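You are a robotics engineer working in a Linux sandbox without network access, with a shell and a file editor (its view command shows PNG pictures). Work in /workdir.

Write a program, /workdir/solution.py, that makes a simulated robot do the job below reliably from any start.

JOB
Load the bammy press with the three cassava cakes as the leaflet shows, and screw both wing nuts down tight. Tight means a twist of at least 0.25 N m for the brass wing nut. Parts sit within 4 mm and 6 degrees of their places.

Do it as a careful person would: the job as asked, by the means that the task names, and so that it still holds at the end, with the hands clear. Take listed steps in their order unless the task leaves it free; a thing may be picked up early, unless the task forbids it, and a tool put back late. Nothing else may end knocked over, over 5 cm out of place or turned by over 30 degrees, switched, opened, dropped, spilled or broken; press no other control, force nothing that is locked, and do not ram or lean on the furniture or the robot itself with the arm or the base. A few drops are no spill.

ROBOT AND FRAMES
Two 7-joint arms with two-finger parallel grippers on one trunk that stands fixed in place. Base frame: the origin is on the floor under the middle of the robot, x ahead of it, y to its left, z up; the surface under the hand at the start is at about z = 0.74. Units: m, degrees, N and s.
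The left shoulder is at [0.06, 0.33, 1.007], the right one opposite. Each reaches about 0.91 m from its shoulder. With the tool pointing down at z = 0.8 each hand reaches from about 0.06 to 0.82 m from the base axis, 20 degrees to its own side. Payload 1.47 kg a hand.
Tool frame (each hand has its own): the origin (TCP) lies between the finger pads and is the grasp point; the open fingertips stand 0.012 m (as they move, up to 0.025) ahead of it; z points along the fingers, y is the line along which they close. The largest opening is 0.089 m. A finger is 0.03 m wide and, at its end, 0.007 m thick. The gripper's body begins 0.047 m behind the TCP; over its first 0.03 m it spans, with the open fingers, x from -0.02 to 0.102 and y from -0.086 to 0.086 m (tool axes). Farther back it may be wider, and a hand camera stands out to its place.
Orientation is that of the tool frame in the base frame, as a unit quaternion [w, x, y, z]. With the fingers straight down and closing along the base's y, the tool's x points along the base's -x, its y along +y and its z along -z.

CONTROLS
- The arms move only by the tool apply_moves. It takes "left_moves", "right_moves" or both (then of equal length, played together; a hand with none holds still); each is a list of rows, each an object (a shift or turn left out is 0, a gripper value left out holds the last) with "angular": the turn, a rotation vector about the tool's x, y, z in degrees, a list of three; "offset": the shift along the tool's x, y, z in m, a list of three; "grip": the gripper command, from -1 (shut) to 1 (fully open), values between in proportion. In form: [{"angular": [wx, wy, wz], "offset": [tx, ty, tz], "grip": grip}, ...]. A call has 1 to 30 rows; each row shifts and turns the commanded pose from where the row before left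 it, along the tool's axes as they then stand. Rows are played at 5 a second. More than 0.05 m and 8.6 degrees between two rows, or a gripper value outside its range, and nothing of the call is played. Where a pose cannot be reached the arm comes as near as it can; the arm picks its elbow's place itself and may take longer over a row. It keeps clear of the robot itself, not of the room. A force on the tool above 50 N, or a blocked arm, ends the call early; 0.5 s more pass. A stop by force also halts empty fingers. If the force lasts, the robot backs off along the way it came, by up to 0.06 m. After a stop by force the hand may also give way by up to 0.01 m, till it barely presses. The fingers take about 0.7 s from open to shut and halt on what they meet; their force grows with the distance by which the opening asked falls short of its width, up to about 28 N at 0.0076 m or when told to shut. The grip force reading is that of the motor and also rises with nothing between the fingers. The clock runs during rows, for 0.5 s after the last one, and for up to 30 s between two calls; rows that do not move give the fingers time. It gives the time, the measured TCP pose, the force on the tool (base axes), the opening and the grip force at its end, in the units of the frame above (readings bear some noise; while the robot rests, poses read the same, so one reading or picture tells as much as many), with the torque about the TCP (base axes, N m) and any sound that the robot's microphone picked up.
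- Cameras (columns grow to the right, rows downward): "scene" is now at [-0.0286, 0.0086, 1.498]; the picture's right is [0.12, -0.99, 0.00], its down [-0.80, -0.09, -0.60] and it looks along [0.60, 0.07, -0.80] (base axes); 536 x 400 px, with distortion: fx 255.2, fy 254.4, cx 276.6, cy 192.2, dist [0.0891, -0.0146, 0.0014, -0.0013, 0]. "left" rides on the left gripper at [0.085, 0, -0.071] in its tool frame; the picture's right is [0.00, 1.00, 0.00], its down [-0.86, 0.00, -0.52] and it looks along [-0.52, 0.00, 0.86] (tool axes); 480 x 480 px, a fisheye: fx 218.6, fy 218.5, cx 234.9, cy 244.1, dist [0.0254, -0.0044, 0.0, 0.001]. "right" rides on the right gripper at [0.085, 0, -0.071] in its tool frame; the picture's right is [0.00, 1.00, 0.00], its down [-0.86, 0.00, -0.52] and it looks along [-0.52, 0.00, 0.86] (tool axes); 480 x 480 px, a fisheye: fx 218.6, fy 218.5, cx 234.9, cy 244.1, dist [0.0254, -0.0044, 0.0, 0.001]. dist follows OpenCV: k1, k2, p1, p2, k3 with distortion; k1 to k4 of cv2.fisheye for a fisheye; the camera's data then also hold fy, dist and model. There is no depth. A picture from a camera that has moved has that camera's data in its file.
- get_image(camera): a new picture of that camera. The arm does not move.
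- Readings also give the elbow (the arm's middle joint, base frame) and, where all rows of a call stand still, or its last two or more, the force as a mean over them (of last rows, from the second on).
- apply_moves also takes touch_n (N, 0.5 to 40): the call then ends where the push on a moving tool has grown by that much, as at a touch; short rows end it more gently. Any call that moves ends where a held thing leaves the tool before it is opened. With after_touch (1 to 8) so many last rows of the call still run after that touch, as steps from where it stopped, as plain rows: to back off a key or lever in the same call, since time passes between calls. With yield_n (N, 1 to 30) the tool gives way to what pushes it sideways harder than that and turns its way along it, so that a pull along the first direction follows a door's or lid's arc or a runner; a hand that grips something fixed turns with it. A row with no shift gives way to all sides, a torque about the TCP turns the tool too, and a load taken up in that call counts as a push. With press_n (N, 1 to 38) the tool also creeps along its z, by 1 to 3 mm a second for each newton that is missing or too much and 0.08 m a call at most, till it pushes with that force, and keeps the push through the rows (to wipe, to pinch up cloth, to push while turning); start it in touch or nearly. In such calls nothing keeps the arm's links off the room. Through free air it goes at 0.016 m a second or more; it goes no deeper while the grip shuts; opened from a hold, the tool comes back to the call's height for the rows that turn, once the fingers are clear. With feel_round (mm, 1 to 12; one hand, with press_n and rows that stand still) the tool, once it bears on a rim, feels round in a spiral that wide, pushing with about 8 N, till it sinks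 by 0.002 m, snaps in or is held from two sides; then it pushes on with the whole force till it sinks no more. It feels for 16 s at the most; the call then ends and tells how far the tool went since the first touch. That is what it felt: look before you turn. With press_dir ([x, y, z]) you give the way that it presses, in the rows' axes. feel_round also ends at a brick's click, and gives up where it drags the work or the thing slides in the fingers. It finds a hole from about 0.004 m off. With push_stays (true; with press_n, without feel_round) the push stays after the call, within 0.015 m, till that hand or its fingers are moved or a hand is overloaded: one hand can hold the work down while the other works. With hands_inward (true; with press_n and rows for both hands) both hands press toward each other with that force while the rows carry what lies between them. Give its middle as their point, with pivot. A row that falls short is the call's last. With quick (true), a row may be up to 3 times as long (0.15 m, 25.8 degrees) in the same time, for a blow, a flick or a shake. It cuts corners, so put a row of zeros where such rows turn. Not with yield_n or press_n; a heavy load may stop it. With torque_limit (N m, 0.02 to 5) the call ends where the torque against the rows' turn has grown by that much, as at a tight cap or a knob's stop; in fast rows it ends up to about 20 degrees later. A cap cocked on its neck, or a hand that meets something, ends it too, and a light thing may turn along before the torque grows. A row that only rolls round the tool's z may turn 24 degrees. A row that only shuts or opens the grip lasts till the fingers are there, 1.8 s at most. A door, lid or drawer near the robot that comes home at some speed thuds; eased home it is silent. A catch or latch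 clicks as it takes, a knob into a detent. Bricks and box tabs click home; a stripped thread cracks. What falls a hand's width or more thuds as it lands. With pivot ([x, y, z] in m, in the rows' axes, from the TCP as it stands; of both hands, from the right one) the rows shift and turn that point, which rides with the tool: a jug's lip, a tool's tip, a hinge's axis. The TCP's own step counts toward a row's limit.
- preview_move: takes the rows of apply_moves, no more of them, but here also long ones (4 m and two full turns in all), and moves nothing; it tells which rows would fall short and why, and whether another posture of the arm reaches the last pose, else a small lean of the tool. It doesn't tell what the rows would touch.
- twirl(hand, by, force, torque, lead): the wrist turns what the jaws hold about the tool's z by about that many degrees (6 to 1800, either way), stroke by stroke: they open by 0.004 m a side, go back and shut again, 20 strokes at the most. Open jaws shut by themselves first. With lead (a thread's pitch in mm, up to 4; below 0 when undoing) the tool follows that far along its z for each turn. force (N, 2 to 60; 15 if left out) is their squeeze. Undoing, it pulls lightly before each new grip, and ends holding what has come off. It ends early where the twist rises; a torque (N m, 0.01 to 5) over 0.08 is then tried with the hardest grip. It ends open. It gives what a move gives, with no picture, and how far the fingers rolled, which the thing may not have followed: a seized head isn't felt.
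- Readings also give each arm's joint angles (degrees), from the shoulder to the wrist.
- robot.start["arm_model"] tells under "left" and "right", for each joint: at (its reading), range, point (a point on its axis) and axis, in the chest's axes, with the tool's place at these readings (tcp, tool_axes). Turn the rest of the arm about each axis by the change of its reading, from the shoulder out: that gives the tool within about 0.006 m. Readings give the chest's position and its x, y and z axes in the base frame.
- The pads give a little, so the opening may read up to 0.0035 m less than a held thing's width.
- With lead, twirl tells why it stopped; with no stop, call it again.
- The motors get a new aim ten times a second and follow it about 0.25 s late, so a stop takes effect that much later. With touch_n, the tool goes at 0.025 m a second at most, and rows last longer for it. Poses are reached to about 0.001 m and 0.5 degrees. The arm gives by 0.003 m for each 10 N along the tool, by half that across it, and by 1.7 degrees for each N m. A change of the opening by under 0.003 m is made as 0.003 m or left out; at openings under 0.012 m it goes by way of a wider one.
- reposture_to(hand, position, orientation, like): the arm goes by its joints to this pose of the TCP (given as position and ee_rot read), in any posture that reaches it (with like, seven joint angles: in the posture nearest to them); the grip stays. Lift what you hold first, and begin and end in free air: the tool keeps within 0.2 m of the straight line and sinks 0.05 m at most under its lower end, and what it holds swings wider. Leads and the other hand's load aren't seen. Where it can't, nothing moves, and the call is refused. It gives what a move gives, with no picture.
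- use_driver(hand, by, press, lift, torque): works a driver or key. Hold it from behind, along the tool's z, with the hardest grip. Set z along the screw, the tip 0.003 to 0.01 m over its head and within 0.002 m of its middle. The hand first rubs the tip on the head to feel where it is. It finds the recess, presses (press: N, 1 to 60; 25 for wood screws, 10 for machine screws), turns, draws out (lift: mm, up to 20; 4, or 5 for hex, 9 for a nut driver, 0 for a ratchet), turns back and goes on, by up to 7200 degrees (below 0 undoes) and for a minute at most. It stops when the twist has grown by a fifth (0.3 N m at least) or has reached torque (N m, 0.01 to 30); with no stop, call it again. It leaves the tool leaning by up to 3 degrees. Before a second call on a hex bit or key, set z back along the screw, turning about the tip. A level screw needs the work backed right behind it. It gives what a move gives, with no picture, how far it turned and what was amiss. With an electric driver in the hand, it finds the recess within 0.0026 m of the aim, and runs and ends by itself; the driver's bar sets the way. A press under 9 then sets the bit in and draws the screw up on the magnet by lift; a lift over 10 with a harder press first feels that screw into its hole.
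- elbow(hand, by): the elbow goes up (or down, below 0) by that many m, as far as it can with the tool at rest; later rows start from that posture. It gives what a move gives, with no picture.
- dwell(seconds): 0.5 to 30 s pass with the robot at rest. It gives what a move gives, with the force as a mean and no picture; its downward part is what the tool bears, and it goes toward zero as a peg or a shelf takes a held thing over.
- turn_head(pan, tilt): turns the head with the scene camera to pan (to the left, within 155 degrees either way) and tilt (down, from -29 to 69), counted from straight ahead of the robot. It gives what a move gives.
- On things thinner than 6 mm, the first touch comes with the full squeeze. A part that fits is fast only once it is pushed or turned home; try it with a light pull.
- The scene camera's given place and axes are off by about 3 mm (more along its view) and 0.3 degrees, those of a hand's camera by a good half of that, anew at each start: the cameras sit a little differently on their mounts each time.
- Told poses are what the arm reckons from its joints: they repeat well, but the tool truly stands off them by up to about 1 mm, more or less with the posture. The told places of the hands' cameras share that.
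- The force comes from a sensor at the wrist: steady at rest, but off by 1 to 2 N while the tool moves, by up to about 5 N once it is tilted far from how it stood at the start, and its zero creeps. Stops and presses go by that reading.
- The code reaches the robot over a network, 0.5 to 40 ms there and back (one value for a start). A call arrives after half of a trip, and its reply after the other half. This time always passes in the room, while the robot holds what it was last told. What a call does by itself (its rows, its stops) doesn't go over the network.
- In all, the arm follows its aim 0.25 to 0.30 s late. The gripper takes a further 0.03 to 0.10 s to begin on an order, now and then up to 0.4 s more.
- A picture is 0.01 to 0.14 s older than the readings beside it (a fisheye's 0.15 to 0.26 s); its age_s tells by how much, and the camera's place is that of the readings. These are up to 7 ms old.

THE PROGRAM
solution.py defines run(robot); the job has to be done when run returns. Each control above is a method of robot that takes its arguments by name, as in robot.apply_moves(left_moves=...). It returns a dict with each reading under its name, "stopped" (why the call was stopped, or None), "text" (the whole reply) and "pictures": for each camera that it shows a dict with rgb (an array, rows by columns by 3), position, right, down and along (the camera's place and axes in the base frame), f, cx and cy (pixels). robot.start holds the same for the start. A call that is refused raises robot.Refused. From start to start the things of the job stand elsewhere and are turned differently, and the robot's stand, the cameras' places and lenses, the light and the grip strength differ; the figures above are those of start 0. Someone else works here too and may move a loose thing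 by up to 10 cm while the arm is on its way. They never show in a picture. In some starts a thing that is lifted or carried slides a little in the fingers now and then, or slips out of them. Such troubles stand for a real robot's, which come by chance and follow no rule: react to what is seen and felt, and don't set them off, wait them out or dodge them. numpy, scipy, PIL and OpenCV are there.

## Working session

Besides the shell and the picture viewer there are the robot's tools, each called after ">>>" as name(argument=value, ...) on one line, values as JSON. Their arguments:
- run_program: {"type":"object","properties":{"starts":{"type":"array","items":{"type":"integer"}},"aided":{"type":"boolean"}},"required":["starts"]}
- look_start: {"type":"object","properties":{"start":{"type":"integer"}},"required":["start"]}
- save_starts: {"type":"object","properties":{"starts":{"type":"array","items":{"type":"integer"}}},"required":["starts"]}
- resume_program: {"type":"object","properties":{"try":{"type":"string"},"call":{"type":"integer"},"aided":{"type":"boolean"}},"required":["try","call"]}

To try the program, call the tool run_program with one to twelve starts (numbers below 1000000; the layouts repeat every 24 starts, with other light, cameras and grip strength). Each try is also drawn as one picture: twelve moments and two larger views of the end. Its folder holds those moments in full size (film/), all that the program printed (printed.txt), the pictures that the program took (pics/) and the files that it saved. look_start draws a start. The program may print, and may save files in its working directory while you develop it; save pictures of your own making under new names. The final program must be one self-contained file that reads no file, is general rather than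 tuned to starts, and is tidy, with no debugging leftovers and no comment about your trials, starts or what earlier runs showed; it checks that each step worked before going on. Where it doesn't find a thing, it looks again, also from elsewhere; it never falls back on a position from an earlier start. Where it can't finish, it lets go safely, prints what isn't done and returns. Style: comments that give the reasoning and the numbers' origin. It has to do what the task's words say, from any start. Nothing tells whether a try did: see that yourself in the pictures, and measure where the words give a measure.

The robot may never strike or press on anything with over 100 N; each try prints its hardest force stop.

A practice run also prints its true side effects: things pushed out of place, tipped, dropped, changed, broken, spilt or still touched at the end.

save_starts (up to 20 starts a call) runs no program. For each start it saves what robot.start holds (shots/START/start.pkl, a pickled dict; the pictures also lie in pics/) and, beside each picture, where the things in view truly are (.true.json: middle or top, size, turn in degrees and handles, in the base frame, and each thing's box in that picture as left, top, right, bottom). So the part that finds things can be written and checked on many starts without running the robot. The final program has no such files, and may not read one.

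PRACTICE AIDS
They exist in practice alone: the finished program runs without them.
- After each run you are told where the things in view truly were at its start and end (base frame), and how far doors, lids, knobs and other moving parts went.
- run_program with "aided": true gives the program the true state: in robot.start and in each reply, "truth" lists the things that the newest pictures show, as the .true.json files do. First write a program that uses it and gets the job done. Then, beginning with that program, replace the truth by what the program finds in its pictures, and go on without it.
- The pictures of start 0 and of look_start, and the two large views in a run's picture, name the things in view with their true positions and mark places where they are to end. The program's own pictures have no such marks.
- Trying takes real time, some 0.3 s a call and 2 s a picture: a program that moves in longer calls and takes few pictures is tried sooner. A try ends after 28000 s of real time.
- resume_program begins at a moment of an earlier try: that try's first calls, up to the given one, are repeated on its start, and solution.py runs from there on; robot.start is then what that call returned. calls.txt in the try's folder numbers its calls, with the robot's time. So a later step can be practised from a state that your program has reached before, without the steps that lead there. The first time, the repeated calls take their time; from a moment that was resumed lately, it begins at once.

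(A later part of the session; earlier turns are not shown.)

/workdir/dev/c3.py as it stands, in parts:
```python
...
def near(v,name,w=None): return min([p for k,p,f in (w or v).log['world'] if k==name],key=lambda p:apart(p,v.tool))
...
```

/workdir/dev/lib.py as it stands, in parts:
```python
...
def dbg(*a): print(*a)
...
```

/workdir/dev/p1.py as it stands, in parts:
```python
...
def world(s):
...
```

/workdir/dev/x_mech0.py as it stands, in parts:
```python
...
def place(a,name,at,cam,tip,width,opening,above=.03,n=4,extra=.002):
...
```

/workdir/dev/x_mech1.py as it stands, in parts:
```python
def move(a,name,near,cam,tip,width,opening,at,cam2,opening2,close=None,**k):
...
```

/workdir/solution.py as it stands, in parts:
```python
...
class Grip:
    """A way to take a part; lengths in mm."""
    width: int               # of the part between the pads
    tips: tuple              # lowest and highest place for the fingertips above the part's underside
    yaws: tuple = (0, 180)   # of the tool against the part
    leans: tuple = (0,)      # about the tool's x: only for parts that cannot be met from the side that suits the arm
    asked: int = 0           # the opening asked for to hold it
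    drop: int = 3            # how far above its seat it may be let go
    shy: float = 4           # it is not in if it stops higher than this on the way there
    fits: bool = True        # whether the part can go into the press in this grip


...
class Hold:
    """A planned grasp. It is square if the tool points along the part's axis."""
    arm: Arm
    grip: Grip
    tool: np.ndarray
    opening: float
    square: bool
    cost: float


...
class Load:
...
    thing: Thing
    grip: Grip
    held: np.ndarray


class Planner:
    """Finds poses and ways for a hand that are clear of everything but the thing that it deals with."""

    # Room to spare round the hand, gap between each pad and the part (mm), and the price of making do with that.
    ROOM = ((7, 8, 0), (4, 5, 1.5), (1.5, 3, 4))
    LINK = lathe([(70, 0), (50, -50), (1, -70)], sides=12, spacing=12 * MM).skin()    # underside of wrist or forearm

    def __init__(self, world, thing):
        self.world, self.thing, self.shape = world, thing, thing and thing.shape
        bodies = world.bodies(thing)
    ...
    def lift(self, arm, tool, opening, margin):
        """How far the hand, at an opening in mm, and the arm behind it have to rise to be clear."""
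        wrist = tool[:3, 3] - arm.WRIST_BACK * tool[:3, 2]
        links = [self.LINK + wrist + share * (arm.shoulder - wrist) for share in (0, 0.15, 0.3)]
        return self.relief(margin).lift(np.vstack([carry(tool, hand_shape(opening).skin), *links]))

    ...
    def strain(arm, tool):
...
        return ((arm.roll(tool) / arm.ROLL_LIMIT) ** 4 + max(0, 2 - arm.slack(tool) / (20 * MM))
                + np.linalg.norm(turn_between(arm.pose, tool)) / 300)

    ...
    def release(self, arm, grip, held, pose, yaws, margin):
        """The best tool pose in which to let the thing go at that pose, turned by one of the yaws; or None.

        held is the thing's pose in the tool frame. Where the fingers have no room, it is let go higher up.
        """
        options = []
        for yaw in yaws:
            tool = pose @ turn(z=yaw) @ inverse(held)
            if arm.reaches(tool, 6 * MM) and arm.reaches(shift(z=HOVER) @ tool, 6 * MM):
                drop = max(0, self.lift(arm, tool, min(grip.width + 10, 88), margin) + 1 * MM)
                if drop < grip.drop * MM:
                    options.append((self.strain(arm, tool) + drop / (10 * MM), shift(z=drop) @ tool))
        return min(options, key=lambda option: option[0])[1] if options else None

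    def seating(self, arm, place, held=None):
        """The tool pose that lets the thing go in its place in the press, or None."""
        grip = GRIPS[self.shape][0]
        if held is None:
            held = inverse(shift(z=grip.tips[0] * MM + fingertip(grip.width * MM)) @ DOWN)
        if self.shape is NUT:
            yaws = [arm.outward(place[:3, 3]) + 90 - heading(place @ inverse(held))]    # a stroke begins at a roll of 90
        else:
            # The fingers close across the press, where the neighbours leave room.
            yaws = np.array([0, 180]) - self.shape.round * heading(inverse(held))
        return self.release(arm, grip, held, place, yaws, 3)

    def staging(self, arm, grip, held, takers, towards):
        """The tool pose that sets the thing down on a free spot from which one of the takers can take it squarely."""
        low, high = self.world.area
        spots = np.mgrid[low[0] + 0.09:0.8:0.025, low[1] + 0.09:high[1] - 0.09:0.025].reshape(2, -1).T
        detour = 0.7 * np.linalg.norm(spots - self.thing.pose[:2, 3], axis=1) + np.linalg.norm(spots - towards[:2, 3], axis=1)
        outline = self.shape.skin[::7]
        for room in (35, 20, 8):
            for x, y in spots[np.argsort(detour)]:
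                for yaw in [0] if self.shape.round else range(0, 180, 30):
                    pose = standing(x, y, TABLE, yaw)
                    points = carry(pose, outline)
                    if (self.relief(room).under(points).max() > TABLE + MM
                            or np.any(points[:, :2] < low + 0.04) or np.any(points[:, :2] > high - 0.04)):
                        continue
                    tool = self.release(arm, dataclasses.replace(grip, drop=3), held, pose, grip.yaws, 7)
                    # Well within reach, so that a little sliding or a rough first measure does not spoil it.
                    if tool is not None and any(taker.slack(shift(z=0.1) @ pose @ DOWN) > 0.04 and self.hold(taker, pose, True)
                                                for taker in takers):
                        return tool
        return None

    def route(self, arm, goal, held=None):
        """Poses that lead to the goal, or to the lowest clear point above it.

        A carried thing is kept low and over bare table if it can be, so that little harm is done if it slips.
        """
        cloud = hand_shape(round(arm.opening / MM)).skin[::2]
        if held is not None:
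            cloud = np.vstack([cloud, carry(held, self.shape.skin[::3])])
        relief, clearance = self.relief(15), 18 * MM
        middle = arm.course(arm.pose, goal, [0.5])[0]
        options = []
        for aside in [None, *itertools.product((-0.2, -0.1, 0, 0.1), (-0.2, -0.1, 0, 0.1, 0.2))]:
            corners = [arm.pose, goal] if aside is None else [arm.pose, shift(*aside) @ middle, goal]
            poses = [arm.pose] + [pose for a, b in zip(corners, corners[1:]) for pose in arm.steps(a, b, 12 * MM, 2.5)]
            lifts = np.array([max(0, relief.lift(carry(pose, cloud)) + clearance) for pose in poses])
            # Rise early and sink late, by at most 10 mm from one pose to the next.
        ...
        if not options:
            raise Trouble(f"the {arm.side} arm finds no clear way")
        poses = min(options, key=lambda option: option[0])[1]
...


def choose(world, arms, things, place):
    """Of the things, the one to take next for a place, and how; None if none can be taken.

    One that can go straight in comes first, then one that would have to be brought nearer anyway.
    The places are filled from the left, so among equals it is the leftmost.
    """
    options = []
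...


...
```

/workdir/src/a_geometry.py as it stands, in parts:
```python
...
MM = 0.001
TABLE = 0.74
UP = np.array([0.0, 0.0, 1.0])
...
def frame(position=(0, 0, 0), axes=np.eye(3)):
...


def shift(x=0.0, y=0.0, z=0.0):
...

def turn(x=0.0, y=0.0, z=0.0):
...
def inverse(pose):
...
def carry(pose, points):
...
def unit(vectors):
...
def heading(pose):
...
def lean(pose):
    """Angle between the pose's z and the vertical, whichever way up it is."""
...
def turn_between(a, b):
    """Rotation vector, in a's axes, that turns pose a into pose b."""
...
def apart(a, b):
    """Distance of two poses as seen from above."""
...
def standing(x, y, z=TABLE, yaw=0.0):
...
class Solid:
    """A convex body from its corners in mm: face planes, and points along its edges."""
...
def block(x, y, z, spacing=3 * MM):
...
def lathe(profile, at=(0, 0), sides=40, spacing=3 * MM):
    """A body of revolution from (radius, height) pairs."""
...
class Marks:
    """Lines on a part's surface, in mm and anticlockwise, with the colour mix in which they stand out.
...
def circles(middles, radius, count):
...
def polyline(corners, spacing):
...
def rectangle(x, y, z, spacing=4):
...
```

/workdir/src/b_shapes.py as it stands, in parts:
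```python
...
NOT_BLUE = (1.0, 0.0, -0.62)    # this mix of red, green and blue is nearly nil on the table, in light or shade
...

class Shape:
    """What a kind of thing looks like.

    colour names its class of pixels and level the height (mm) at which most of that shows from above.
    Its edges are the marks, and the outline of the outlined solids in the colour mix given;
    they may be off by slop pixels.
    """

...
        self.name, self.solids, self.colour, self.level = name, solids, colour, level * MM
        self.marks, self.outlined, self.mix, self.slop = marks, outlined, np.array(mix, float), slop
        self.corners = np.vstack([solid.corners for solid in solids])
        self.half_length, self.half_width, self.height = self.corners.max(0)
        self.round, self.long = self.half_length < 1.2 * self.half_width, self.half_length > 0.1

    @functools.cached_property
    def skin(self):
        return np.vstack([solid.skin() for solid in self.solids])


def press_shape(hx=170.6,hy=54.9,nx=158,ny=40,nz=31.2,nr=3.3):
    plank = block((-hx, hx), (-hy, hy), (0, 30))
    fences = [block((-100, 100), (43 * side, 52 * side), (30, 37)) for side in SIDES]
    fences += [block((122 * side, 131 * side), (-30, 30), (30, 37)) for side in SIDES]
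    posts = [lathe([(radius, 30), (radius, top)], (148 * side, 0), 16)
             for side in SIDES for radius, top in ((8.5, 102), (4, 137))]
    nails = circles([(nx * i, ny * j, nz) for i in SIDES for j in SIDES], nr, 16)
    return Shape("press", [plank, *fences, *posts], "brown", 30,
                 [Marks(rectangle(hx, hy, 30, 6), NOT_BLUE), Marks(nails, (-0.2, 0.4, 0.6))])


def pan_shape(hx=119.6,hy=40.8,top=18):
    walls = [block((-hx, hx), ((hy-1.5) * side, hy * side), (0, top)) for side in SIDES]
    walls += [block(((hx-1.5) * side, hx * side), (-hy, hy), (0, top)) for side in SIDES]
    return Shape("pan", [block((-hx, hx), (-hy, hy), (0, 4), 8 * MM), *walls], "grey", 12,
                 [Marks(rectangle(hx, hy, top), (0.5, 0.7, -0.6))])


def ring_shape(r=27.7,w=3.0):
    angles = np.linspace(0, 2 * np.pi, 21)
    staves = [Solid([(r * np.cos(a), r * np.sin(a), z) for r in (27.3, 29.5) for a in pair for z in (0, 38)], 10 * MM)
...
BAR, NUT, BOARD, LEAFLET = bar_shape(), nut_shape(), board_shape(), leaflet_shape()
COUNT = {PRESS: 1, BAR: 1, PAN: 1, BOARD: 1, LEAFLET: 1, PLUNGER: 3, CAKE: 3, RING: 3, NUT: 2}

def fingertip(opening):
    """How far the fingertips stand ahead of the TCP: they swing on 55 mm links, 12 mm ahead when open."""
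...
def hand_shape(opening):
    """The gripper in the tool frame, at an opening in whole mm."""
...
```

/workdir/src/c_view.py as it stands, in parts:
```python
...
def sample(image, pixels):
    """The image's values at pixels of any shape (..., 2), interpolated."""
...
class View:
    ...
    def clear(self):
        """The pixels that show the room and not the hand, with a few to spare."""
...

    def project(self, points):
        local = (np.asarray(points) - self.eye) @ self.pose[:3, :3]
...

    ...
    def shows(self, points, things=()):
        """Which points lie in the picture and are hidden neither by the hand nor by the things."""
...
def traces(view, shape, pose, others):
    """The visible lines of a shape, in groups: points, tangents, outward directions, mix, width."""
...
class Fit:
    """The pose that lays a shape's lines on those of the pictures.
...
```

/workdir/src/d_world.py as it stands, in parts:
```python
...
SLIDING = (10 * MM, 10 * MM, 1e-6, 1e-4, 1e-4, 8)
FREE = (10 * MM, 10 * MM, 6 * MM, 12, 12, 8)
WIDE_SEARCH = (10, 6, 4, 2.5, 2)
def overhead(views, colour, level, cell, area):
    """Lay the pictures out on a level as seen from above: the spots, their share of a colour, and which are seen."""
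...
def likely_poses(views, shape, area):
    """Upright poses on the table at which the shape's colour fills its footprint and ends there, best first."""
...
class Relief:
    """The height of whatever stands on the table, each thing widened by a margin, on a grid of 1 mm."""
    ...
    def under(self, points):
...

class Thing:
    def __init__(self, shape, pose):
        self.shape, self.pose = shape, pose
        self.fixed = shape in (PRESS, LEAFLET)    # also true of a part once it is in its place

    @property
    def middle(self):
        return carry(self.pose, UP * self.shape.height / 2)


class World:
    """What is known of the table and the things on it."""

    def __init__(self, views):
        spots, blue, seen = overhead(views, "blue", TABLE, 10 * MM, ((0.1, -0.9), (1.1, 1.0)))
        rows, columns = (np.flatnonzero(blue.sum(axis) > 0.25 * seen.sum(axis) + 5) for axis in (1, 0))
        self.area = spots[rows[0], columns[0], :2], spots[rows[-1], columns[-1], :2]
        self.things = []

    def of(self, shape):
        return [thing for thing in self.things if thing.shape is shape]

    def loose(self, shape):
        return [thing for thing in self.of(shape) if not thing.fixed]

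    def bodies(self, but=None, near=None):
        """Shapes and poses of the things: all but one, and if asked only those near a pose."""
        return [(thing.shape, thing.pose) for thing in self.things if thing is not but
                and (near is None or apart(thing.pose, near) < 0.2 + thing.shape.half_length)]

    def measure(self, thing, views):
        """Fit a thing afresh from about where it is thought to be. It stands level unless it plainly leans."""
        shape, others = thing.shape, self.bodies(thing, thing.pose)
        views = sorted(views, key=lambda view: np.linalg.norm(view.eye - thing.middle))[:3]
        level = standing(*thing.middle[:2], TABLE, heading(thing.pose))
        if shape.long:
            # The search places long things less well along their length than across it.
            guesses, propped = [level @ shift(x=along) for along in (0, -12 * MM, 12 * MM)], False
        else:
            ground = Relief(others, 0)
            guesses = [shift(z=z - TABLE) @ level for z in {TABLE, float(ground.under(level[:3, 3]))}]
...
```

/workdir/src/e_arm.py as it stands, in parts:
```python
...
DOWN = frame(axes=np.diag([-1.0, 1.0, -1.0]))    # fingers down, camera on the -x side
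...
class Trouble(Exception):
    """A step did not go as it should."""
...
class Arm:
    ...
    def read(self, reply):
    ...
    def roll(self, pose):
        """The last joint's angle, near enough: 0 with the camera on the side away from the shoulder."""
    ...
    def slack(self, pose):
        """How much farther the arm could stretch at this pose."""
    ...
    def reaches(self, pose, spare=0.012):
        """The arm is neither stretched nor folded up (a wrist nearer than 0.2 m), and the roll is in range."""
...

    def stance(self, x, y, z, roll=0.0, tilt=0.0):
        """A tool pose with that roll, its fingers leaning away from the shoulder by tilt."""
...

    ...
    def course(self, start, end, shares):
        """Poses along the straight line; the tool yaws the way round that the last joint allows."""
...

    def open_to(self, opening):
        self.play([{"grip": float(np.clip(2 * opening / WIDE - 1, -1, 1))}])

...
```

```bash
cd /workdir && cp -r src src_v1 && python - <<'E'
p='src/b_shapes.py'; s=open(p).read()
a=s.index("class Shape:"); b=s.index("COUNT = {")
s=s[:a]+'''class Shape:
    """What a kind of thing looks like.

    colour names its class of pixels and level the height (mm) at which most of that shows from above.
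    Its lines are the marks, and the outline of the outlined solids in the colour mix given;
    they may be off by slop pixels.
    """

    def __init__(self, name, solids, colour=None, level=0, marks=(), outlined=(), mix=NOT_BLUE, slop=1.0):
        self.name, self.solids, self.colour, self.level = name, solids, colour, level * MM
        self.marks, self.outlined, self.mix, self.slop = marks, outlined, np.array(mix, float), slop
        self.corners = np.vstack([solid.corners for solid in solids])
        self.half_length, self.half_width, self.height = self.corners.max(0)
        self.round, self.long = self.half_length < 1.2 * self.half_width, self.half_length > 0.1
        # Some things show other lines when they are held, in the press, or fallen over.
        self.held = self.seated = self.fallen = self

    @functools.cached_property
    def skin(self):
        return np.vstack([solid.skin() for solid in self.solids])


def press_shape():
    plank = block((-170.7, 170.7), (-55, 55), (0, 30))
    fences = [block((-100, 100), (43 * side, 52 * side), (30, 39)) for side in SIDES]
    fences += [block((122 * side, 131 * side), (-30, 30), (30, 39)) for side in SIDES]
    posts = [lathe([(radius, 30), (radius, top)], (148 * side, 0), 16)
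             for side in SIDES for radius, top in ((8.5, 102), (4, 137))]
    nails = circles([(158 * i, 40 * j, 31.5) for i in SIDES for j in SIDES], 3.6, 16)
    return Shape("press", [plank, *fences, *posts], "brown", 30,
                 [Marks(rectangle(170.7, 55, 30, 6), NOT_BLUE), Marks(nails, (-0.2, 0.4, 0.6))])


def pan_shape():
    walls = [block((-120, 120), (39.5 * side, 41 * side), (0, 18)) for side in SIDES]
    walls += [block((118.5 * side, 120 * side), (-41, 41), (0, 18)) for side in SIDES]
    return Shape("pan", [block((-120, 120), (-41, 41), (0, 4), 8 * MM), *walls], "grey", 12,
                 [Marks(rectangle(120.3, 41, 18), (0.5, 0.7, -0.6))])


def ring_shape():
    angles = np.linspace(0, 2 * np.pi, 21)
    staves = [Solid([(r * np.cos(a), r * np.sin(a), z) for r in (27.3, 29.5) for a in pair for z in (0, 38)], 10 * MM)
              for pair in zip(angles, angles[1:])]
    rims = [Marks(circles([(0, 0, z)], 27.9, 72), (0.8, 0.2, -0.2), 2.5) for z in (38, 0)]
    ring = Shape("ring", staves, "steel", 38, rims[:1])
    ring.fallen = Shape("ring", staves, outlined=[lathe([(29.5, 0), (29.5, 38)])])
    return ring


def cake_shape():
    body = lathe([(22.1, 0), (24.8, 3.7), (24.8, 20), (23, 22)])
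    cake = Shape("cake", [body], "white", 22, outlined=[body], mix=(1, 0, -0.45))
    squeezed = Solid(body.corners / MM * (1.03, 0.87, 1))
    cake.held = Shape("cake", [squeezed], outlined=[squeezed], mix=cake.mix, slop=1.5)
    cake.seated = Shape("cake", [body], marks=[Marks(circles([(0, 0, 22)], 21.9, 48), (0.5, 0.5, 0))])
    return cake


def plunger_shape():
    solids = [lathe([(23, 0), (25.5, 2.8), (25.5, 16.5), (24, 18)]), lathe([(11.7, 18), (11.7, 44.6), (10.7, 45.6)], sides=24)]
    return Shape("plunger", solids, "tan", 17, outlined=solids, mix=(0.5, 0.5, -0.9))


def bar_shape():
    holes = circles([(148 * side, 0, 22) for side in SIDES], 5.1, 20)
    return Shape("bar", [block((-168, 168), (-17, 17), (0, 22), 8 * MM)], "brown", 22,
                 [Marks(rectangle(168, 16.8, 22, 5), NOT_BLUE), Marks(holes, (-1, 0, 0))])


def nut_shape():
    hub, wing = lathe([(11, 0), (8, 12.4)], sides=24), ((8.5, 3), (22.4, 17.4), (18, 23.4), (14.4, 22.3), (6, 12.4))
    wings = [Solid([(x * side, y, z) for x, z in wing for y in (-2, 2)], 2 * MM) for side in SIDES]
    top = [Marks(circles([(0, 0, 12.4)], 3.8, 20), (-0.7, -0.5, 0.2)), Marks(circles([(0, 0, 12.4)], 8, 32), (0.5, 0.5, -0.6))]
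    nut = Shape("nut", [hub, *wings], "brass", 12, top, wings, (0.3, 0.6, -0.7))
    nut.fallen = Shape("nut", nut.solids, outlined=nut.solids, mix=nut.mix)
    return nut


def board_shape():
    return Shape("board", [block((-130, 130), (-42.5, 42.5), (0, 12))], "green", 12,
                 [Marks(rectangle(130, 42.5, 12, 8), (-0.4, 1.3, -0.8))], slop=2)


def leaflet_shape():
    """It stands like a tent; the foot and the sides of each leaf are its lines."""
    leaves = [polyline([(x * side, y * side, z) for x, y, z in ((-210, 0, 265), (-210, -96, 0), (210, -96, 0), (210, 0, 265))], 10)
              for side in SIDES]
    tent = Solid([(210 * side, y, z) for side in SIDES for y, z in ((-96, 0), (96, 0), (0, 265))], 50 * MM)
    return Shape("leaflet", [tent], "paper", 0, [Marks(leaves[0] + leaves[1], (1, 0, -0.3))], slop=2)


PRESS, PAN, RING, CAKE, PLUNGER = press_shape(), pan_shape(), ring_shape(), cake_shape(), plunger_shape()
BAR, NUT, BOARD, LEAFLET = bar_shape(), nut_shape(), board_shape(), leaflet_shape()
'''+s[b:]
s=s.replace('''    rims = [Marks(circles([(0, 0, z)], 27.9, 72), (0.8, 0.2, -0.2), 2.5) for z in (38, 0)]
    ring = Shape("ring", staves, "steel", 38, rims[:1])
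''','''    ring = Shape("ring", staves, "steel", 38, [Marks(circles([(0, 0, 38)], 27.9, 72), (0.8, 0.2, -0.2), 2.5)])
''')
open(p,'w').write(s)

p='src/c_view.py'; s=open(p).read()
s=s.replace('''    def project(self, points):''','''    def move(self, correction):
        """Correct the arm's reckoning of where the picture was taken."""
        self.told, self.pose, self.tool = correction @ self.told, correction @ self.pose, correction @ self.tool
        self.eye = self.pose[:3, 3]

    def project(self, points):''')
open(p,'w').write(s)

p='src/d_world.py'; s=open(p).read()
a=s.index("class Thing:")
s=s[:a]+'''class Thing:
    def __init__(self, shape, pose):
        self.shape, self.pose = shape, pose
        self.fixed = shape in (PRESS, LEAFLET)    # also true of a part once it is in its place
        self.failed = []                          # tool poses in which a grasp on it went wrong

    @property
    def middle(self):
        return carry(self.pose, UP * self.shape.height / 2)


def look_of(shape, pose):
    return shape.fallen if pose[2, 2] < 0.7 else shape


def attitudes(shape, yaw):
    """Ways in which a thing may lie, 15 degrees apart; a long one hardly turns from the yaw that it had."""
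    if shape.long:
        return [turn(z=yaw + z) @ turn(y=y) @ turn(x=x) for z in range(-12, 13, 3) for y in (-18, -12, -6, 0, 6, 12, 18)
                for x in (-30, -15, 0, 15, 30)]
    # Rings and cakes are the same either way up.
    tilts = range(0, 91 if shape in (RING, CAKE) else 181, 15)
    return [turn(z=z) @ turn(x=x) for x in tilts
            for z in np.arange(0, 360, 15 / max(np.sin(np.radians(x)), 0.04 if shape.round else 1))]


def hunt(views, shape, near, radius, others):
    """The best fit of a thing that lies in any attitude, on whatever is there, within the radius of a pose."""
    ground, centring = Relief(others, 0), shift(z=-shape.height / 2)
    steps = np.arange(-radius, radius + MM, 3 * MM)
    spots = np.array([(x, y, 0) for x in steps for y in steps if np.hypot(x, y) <= radius]) + near[:3, 3] * (1, 1, 0)
    blurred = [cv2.GaussianBlur(view.image, (0, 0), 1.0) for view in views]
    guesses = []
    for attitude in attitudes(shape, heading(near)):
        # Let it sink on each spot till it rests, and see how much of its lines shows there.
        skin = carry(attitude @ centring, shape.skin[::len(shape.skin) // 200 + 1])
        rests = spots + UP * (ground.under(spots[:, None] + skin) - skin[:, 2]).max(1, keepdims=True)
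        typical = shift(*near[:2, 3], np.median(rests[:, 2])) @ attitude @ centring
        strength = []
        for view, image in zip(views, blurred):
            for points, _, outward, mix, width in traces(view, look_of(shape, attitude), typical, ()):
                points, outward = carry(attitude @ centring, points[::2]), carry(attitude, outward[::2])
                inner, on, outer = (sample(image, view.project(rests[:, None] + points + side * outward)) @ mix
                                    for side in (-2.5 * MM, 0, 2.5 * MM))
                strength.append(np.clip(on - (inner + outer) / 2 if width else inner - outer, -5, 15))
        if strength:
            strength = np.hstack(strength).mean(1)
            guesses += [(strength[k], shift(*rests[k]) @ attitude @ centring) for k in np.argsort(-strength)[:2]]
    guesses.sort(key=lambda guess: -guess[0])
    fits = [Fit(views, look_of(shape, guess), guess, FREE, others=others) for _, guess in guesses[:30]]
    # A true fit shows enough of the thing, and neither floats nor cuts into what it lies on.
    fits = [fit for fit in fits if fit.count >= 25 and abs(ground.lift(carry(fit.pose, shape.skin))) < 8 * MM]
    return max(fits, key=lambda fit: fit.score, default=None)


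class World:
    """What is known of the table and the things on it."""

    def __init__(self, views):
        spots, blue, seen = overhead(views, "blue", TABLE, 10 * MM, ((0.1, -0.9), (1.1, 1.0)))
        rows, columns = (np.flatnonzero(blue.sum(axis) > 0.25 * seen.sum(axis) + 5) for axis in (1, 0))
        self.area = spots[rows[0], columns[0], :2], spots[rows[-1], columns[-1], :2]
        self.things = []

    def of(self, shape):
        return [thing for thing in self.things if thing.shape is shape]

    def loose(self, shape):
        return [thing for thing in self.of(shape) if not thing.fixed]

    def bodies(self, but=None, near=None):
        """Shapes and poses of the things: all but one, and if asked only those near a pose."""
        return [(thing.shape, thing.pose) for thing in self.things if thing is not but
                and (near is None or apart(thing.pose, near) < 0.2 + thing.shape.half_length)]

    def measure(self, thing, views):
        """Fit a thing afresh from about where it is thought to be. It stands level unless it plainly does not."""
        shape, others = thing.shape, self.bodies(thing, thing.pose)
        views = sorted(views, key=lambda view: np.linalg.norm(view.eye - thing.middle))[:3]
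        level, ground = standing(*thing.middle[:2], TABLE, heading(thing.pose)), Relief(others, 0)
        if shape.long:
            # The search places long things less well along their length than across it.
            guesses = [level @ shift(x=along) for along in (0, -12 * MM, 12 * MM)]
        else:
            guesses = [shift(z=z - TABLE) @ level for z in {TABLE, float(ground.under(level[:3, 3]))}]
        best = max((Fit(views, shape, guess, SLIDING, WIDE_SEARCH, others) for guess in guesses), key=lambda fit: fit.score)
        odd = []
        if lean(thing.pose) > 1 or thing.pose[2, 3] > TABLE + 15 * MM:
            odd.append(Fit(views, look_of(shape, thing.pose), thing.pose, FREE, others=others))
        propped = ground.lift(carry(best.pose, shape.corners)) > 3 * MM
        if not shape.long and max(fit.score for fit in [best, *odd]) < (0.85 if propped else 0.6):
            odd.append(hunt(views, shape, shift(*thing.middle), 15 * MM, others))
        odd = max(filter(None, odd), key=lambda fit: fit.score, default=None)
        if odd: dbg('      odd', shape.name, 'level %.2f odd %.2f %.0f deg' % (best.score, odd.score, lean(odd.pose)))  # dev
        if odd and odd.score > best.score + 0.12 and (lean(odd.pose) > 8 or odd.pose[2, 3] > best.pose[2, 3] + 6 * MM):
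            best = odd
        thing.pose = best.pose
        return best.score

    def discover(self, views, shape):
        """Add the things of a kind that the pictures show on the table and that are not known yet."""
        for pose in likely_poses(views, shape, self.area):
            if any(np.all(abs(carry(inverse(thing.pose), pose[:3, 3])[:2]) < (thing.shape.half_length, thing.shape.half_width))
                   for thing in self.things if thing.shape is not BOARD or shape is BOARD):
                continue    # that colour belongs to a known thing
            new = Thing(shape, pose)
            if len(self.of(shape)) < COUNT[shape] and self.measure(new, views) > 0.5:
                dbg('      found', shape.name, new.middle, 'lean %.0f' % lean(new.pose)) if len(views) < 3 else 0  # dev
                self.things.append(new)

    def review(self, view, wanted=None):
        """Forget the loose things that a picture shows to be gone, and find where they are now."""
        for thing in [thing for thing in self.things if not thing.fixed]:
            others = self.bodies(thing, thing.pose)
            plain = (np.linalg.norm(thing.middle[:2] - view.eye[:2]) < view.eye[2] - TABLE
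                     and view.shows(carry(thing.pose, thing.shape.corners), others).mean() > 0.7)
            if plain or thing is wanted:
                fit = Fit([view], look_of(thing.shape, thing.pose), thing.pose, SLIDING, WIDE_SEARCH, others)
                if fit.score < 0.3 or apart(fit.pose, thing.pose) > 9 * MM:
                    dbg('      gone', thing.shape.name, thing.middle, '%.2f %.0f' % (fit.score, apart(fit.pose, thing.pose) / MM))  # dev
                    self.things.remove(thing)
        for shape in COUNT:
            if len(self.of(shape)) < COUNT[shape]:
                self.discover([view], shape)
'''
open(p,'w').write(s)

p='src/e_arm.py'; s=open(p).read()
s=s.replace('''    def stance(self''','''    def drawn_in(self, pose):
        """The pose, moved towards the shoulder as far as is needed to reach it."""
        inward = unit((self.shoulder - pose[:3, 3]) * (1, 1, 0))
        return shift(*(inward * 1.1 * max(0, 4 * MM - self.slack(pose)))) @ pose

    def stance(self''')
s=s.replace('''    def open_to(self''','''    def correct(self, correction, views):
        """Put its reckoning right, also for pictures already taken."""
        self.bias, self.pose = correction @ self.bias, correction @ self.pose
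        for view in views:
            view.move(correction)

    def open_to(self''')
open(p,'w').write(s)
E
cat > src/f_plan.py <<'E'


# ---------------------------------------------------------------- planning

@dataclasses.dataclass(frozen=True)
class Grip:
    """A way to take a part; lengths in mm."""
    width: int               # of the part between the pads
    tips: tuple              # lowest and highest place for the fingertips above the part's underside
    yaws: tuple = (0, 180)   # of the tool against the part
    leans: tuple = (0,)      # about the tool's x: only for parts that cannot be met from the side that suits the arm
    asked: int = 0           # the opening asked for to hold it
    drop: int = 3            # how far above its seat it may be let go
    shy: float = 4           # it is not in if it is stopped higher than this on the way there
    fits: bool = True        # whether the part can go into the press in this grip


ALL_ROUND = tuple(range(0, 360, 15))
GRIPS = {
    # The fingers meet the 9 mm fences just before the pan is down.
    PAN: [Grip(82, (7, 11), leans=(0, -12, 12), drop=10, shy=2.5)],
    # The fingertips stay above the pan's wall, which stands 14 mm over the seats.
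    RING: [Grip(59, (17, 26), ALL_ROUND, drop=5)],
    # A cake gives 1 mm for 0.65 N, so this squeezes it with some 3 N, well under the 7 N that dent it.
    # There is no room for fingers in a ring: the cake is let go once its lower end is in.
    CAKE: [Grip(50, (7, 13), ALL_ROUND, asked=42, drop=36)],
    # By the knob, above the ring's rim.
    PLUNGER: [Grip(24, (21, 30), ALL_ROUND, shy=5)],
    BAR: [Grip(34, (3, 11), leans=(0, -12, 12, -24, 24))],
    # By the hub; by the tips of the wings only to bring it within reach or to stand it up.
    NUT: [Grip(20, (3, 6), shy=2.5), Grip(45, (4, 12), (90, 270), fits=False)],
}
PITCH = (-24, 46)                  # how far the tool may pitch about its closing axis; below 0 the camera dips
HOVER, HIGH = 45 * MM, 120 * MM    # how far back from a grasp the part is looked at


def excess_pitch(held):
    """By how much more than it may the tool would have to pitch to stand its load upright."""
    pitch = np.degrees(np.arctan2(held[0, 2], -held[2, 2]))
    return pitch - np.clip(pitch, *PITCH)


@dataclasses.dataclass
class Hold:
    """A planned grasp. It is square if the tool points along the part's axis."""
    arm: Arm
    grip: Grip
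    tool: np.ndarray
    opening: float
    square: bool
    cost: float


@dataclasses.dataclass
class Load:
    """A thing in the hand; held is its pose in the tool frame."""
    thing: Thing
    hold: Hold
    held: np.ndarray


class Planner:
    """Finds poses and ways for a hand that are clear of everything but the thing that it deals with."""

    # Room to spare round the hand, gap between each pad and the part (mm), and the price of making do with that.
    ROOM = ((7, 8, 0), (4, 5, 1.5), (1.5, 3, 4))
    LINK = lathe([(70, 0), (50, -50), (1, -70)], sides=12, spacing=12 * MM).skin()    # underside of wrist or forearm

    def __init__(self, world, thing):
        self.world, self.thing, self.shape = world, thing, thing and thing.shape
        bodies = world.bodies(thing)
        self.relief = functools.lru_cache(None)(lambda margin: Relief(bodies, margin * MM))

    def lift(self, arm, tool, opening, margin):
        """How far the hand, at an opening in mm, and the arm behind it have to rise to be clear."""
        wrist = tool[:3, 3] - arm.WRIST_BACK * tool[:3, 2]
        links = [self.LINK + wrist + share * (arm.shoulder - wrist) for share in (0, 0.15, 0.3)]
        return self.relief(margin).lift(np.vstack([carry(tool, hand_shape(opening).skin), *links]))

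    @staticmethod
    def strain(arm, tool):
        """A price for postures near the arm's limits, and a small one for turning the hand."""
        return ((arm.roll(tool) / arm.ROLL_LIMIT) ** 4 + max(0, 2 - arm.slack(tool) / (20 * MM))
                + np.linalg.norm(turn_between(arm.pose, tool)) / 300)

    def grasps(self, arm, pose, square):
        """Price, grip and tool pose of each grasp on the thing at that pose that the arm can reach."""
        for grip in GRIPS[self.shape]:
            ends = [(x * 15 * MM, y * grip.width * MM / 2, 0) for x in SIDES for y in SIDES]
            for yaw, pitch, side in itertools.product(grip.yaws, range(-96, 97, 12), grip.leans):
                if square != (grip.fits and pitch == side == 0):
                    continue
                # The middle of the pads, 8 mm behind the fingertips, lies on the part's axis.
                tips = turn(z=yaw) @ DOWN @ turn(y=pitch) @ turn(x=side) @ shift(z=8 * MM)
                rise = grip.tips[0] * MM - carry(tips, ends)[:, 2].min()
                tool = pose @ shift(z=rise) @ tips @ shift(z=-fingertip(grip.width * MM))
                if tool[2, 2] < -0.64 and tool[2, 0] > -0.5 and arm.reaches(tool) and arm.reaches(tool @ shift(z=-HIGH)):
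                    price = (lean(tool) / 12 + 6 * abs(tool[2, 1]) + abs(excess_pitch(inverse(tips))) / 6 + (not grip.fits)
                             + sum(3 * (np.linalg.norm(turn_between(tool, failed)) < 25) for failed in self.thing.failed))
                    yield price + self.strain(arm, tool), grip, tool

    def hold(self, arm, pose, square):
        """The best grasp that is clear of the other things, or None; if square, one that can fit the part to the press."""
        best = None
        for cost, grip, tool in sorted(self.grasps(arm, pose, square), key=lambda grasp: grasp[0]):
            for margin, gap, price in self.ROOM:
                if best and cost + price >= best.cost:
                    break
                opening = min(grip.width + 2 * gap, 88)
                passes = [(0, grip.width), (0, opening), (HOVER / 2, opening), (HOVER, opening), (HIGH, opening)]
                rise = max(0, 2 * MM + max(self.lift(arm, tool @ shift(z=-back), width, margin) for back, width in passes))
                total = cost + price + rise / (3 * MM)
                if rise < (grip.tips[1] - grip.tips[0]) * MM and not (best and total >= best.cost):
                    best = Hold(arm, grip, shift(z=rise) @ tool, opening * MM, square, total)
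        return best

    def release(self, arm, grip, held, pose, yaws, margin):
        """The best tool pose in which to let the thing go at that pose, turned by one of the yaws; or None.

        held is the thing's pose in the tool frame. Where the fingers have no room, it is let go higher up.
        """
        options = []
        for yaw in yaws:
            tool = pose @ turn(z=yaw) @ inverse(held)
            if arm.reaches(tool, 8 * MM) and arm.reaches(shift(z=HOVER) @ tool, 8 * MM):
                drop = max(0, *(self.lift(arm, tool, width, margin) + MM for width in (grip.width, min(grip.width + 10, 88))))
                if drop < grip.drop * MM:
                    options.append((self.strain(arm, tool) + drop / (10 * MM), shift(z=drop) @ tool))
        return min(options, key=lambda option: option[0])[1] if options else None

    def seating(self, arm, place, held=None):
        """The tool pose that lets the thing go in its place in the press, or None."""
        grip = GRIPS[self.shape][0]
        if held is None:
            held = inverse(shift(z=grip.tips[0] * MM + fingertip(grip.width * MM)) @ DOWN)
        if self.shape is NUT:
            yaws = [arm.outward(place[:3, 3]) + 90 - heading(place @ inverse(held))]    # a stroke begins at a roll of 90
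        else:
            # The fingers close across the press, where the neighbours leave room.
            yaws = np.array([0, 180]) - self.shape.round * heading(inverse(held))
        return self.release(arm, grip, held, place, yaws, 3)

    def staging(self, arm, grip, held, takers, towards):
        """The tool pose that sets the thing down on a free spot from which one of the takers can take it squarely.

        A thing that had fallen over is turned upright as far as the tool can pitch; it drops the rest of the way.
        """
        righted = shift(*held[:3, 3]) @ turn(y=excess_pitch(held)) @ frame(axes=held[:3, :3])
        low, high = self.world.area
        spots = np.mgrid[low[0] + 0.09:0.8:0.025, low[1] + 0.09:high[1] - 0.09:0.025].reshape(2, -1).T
        detour = 0.7 * np.linalg.norm(spots - self.thing.pose[:2, 3], axis=1) + np.linalg.norm(spots - towards[:2, 3], axis=1)
        for room in (35, 20, 8):
            for (x, y), yaw in itertools.product(spots[np.argsort(detour)], [0] if self.shape.round else range(0, 180, 30)):
                pose = standing(x, y, TABLE, yaw)
                points = carry(pose, self.shape.skin[::7])
                if (self.relief(room).under(points).max() > TABLE + MM
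                        or np.any(points[:, :2] < low + 0.04) or np.any(points[:, :2] > high - 0.04)):
                    continue
                tool = self.release(arm, dataclasses.replace(grip, drop=10), righted, pose, grip.yaws, 7)
                # Well within reach, so that a little sliding or a rough first measure does not spoil it.
                if tool is not None and any(taker.slack(shift(z=0.1) @ pose @ DOWN) > 0.04 and self.hold(taker, pose, True)
                                            for taker in takers):
                    lowest = carry(tool @ held, self.shape.corners)[:, 2].min()
                    return shift(z=max(TABLE - lowest, self.lift(arm, tool, grip.width, 7) + MM)) @ tool
        return None

    def route(self, arm, goal, held=None):
        """Poses that lead to the goal, or to the lowest clear point above it.

        A carried thing is kept low and over bare table if it can be, so that little harm is done if it slips.
        """
        cloud = hand_shape(round(arm.opening / MM)).skin[::2]
        if held is not None:
            cloud = np.vstack([cloud, carry(held, self.shape.skin[::3])])
        relief, clearance = self.relief(15), 15 * MM
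        middle = arm.course(arm.pose, goal, [0.5])[0]
        options = []
        for aside in [None, *itertools.product((-0.2, -0.1, 0, 0.1), (-0.2, -0.1, 0, 0.1, 0.2))]:
            corners = [arm.pose, goal] if aside is None else [arm.pose, shift(*aside) @ middle, goal]
            poses = [arm.pose] + [pose for a, b in zip(corners, corners[1:]) for pose in arm.steps(a, b, 12 * MM, 2.5)]
            lifts = np.array([max(0, relief.lift(carry(pose, cloud)) + clearance) for pose in poses])
            # Rise early and sink late, by at most 10 mm from one pose to the next.
            away = np.maximum(abs(np.subtract.outer(*[np.arange(len(poses))] * 2)) - 1, 0)
            lifts = (lifts - 10 * MM * away).max(1)
            poses = [shift(z=lift) @ pose for lift, pose in zip(lifts, poses)]
            if all(arm.slack(pose) > -8 * MM for pose in poses[::2]) and (aside is None or arm.reaches(corners[1])):
                options.append((np.sum(1 + lifts / (30 * MM)), poses))
                if held is None or options[0][0] < 1.3 * len(poses):
                    break
        if not options:
            raise Trouble(f"the {arm.side} arm finds no clear way")
        poses = min(options, key=lambda option: option[0])[1]
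        return [arm.drawn_in(pose) for pose in poses[:-1:3] + poses[-1:]]


def choose(world, arms, things, place):
    """Of the things, the one to take next for a place, and how; None if none can be taken.

    One that can go straight in comes first, then one that would have to be brought nearer anyway.
    The places are filled from the left, so among equals it is the leftmost.
    """
    options = []
    for thing in things:
        planner = Planner(world, thing)
        holds = [planner.hold(arm, thing.pose, True) or planner.hold(arm, thing.pose, False) for arm in arms]
        holds = [(not hold.square or place is None or planner.seating(hold.arm, place) is None, hold) for hold in holds if hold]
        if holds:
            detour, hold = min(holds, key=lambda option: 10 * option[0] + option[1].cost)
            options.append(((detour, hold.square, -thing.pose[1, 3]), thing, hold))
    return min(options, key=lambda option: option[0])[1:] if options else None
E
python - <<'E'
exec(open('/workdir/dev/lib.py').read())
for p in(-60,-20,0,30,66,90):
    tips=DOWN@turn(y=p); held=inverse(tips); e=excess_pitch(held); r=turn(y=e)@held
    print(p,round(e,1),'righted pitch',round(np.degrees(np.arctan2(r[0,2],-r[2,2])),1),'tool x.z',round(tips[2,0],2))
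E
python dev/p1.py 0 3 4 9 15 19 20| sed -E 's/>\([-0-9.,]+\)/>/g'
```

```text
-60 -36.0 righted pitch -24.0 tool x.z -0.87
-20 0.0 righted pitch -20.0 tool x.z -0.34
0 0.0 righted pitch 0.0 tool x.z 0.0
30 0.0 righted pitch 30.0 tool x.z 0.5
66 20.0 righted pitch 46.0 tool x.z 0.91
90 44.0 righted pitch 46.0 tool x.z 1.0
0 4s panL rinL rinL rinL^12> rinL cakL cakL cakR pluL pluR pluR barL nutLr90 nutR^24> nutRr90
3 4s panL rinL rinL rinL^36(c4)> rinL cakR cakR cakR^22 pluL pluR pluR^12> pluR barL^24> barL nutL^24> nutLr90 nutRr90
4 4s panL rinL rinL rinL cakL cakL cakR pluL pluL^36> pluL pluR> pluL barL^27(c6)> barL nutLr90 nutLr90
9 4s panL rinL rinL rinL^24> rinL cakL^21 cakR cakR^11> cakR pluL pluR pluR^12> pluR barL^12> barL nutL^12> nutLr90 nutRr90
15 4s panR rinL rinL rinL cakL cakR cakR^12> cakR pluR^24> pluL pluR pluR barL^12> barL nutL^12(c5)> nutLr90 nutR^36(c4)> nutRr90
19 4s panL rinL rinL rinL^12> rinL cakR cakR cakR pluR^48(c5)> pluL pluR pluR barL^12> barR nutR> nutLr90 [NO HOLD nut [0.67  0.052]]
20 4s panL rinL rinL rinR cakR cakR cakR^10> cakR pluR pluR^24> pluR pluR^36(c4)> pluR barR^12> barR nutLr90 nutR> nutRr90
```

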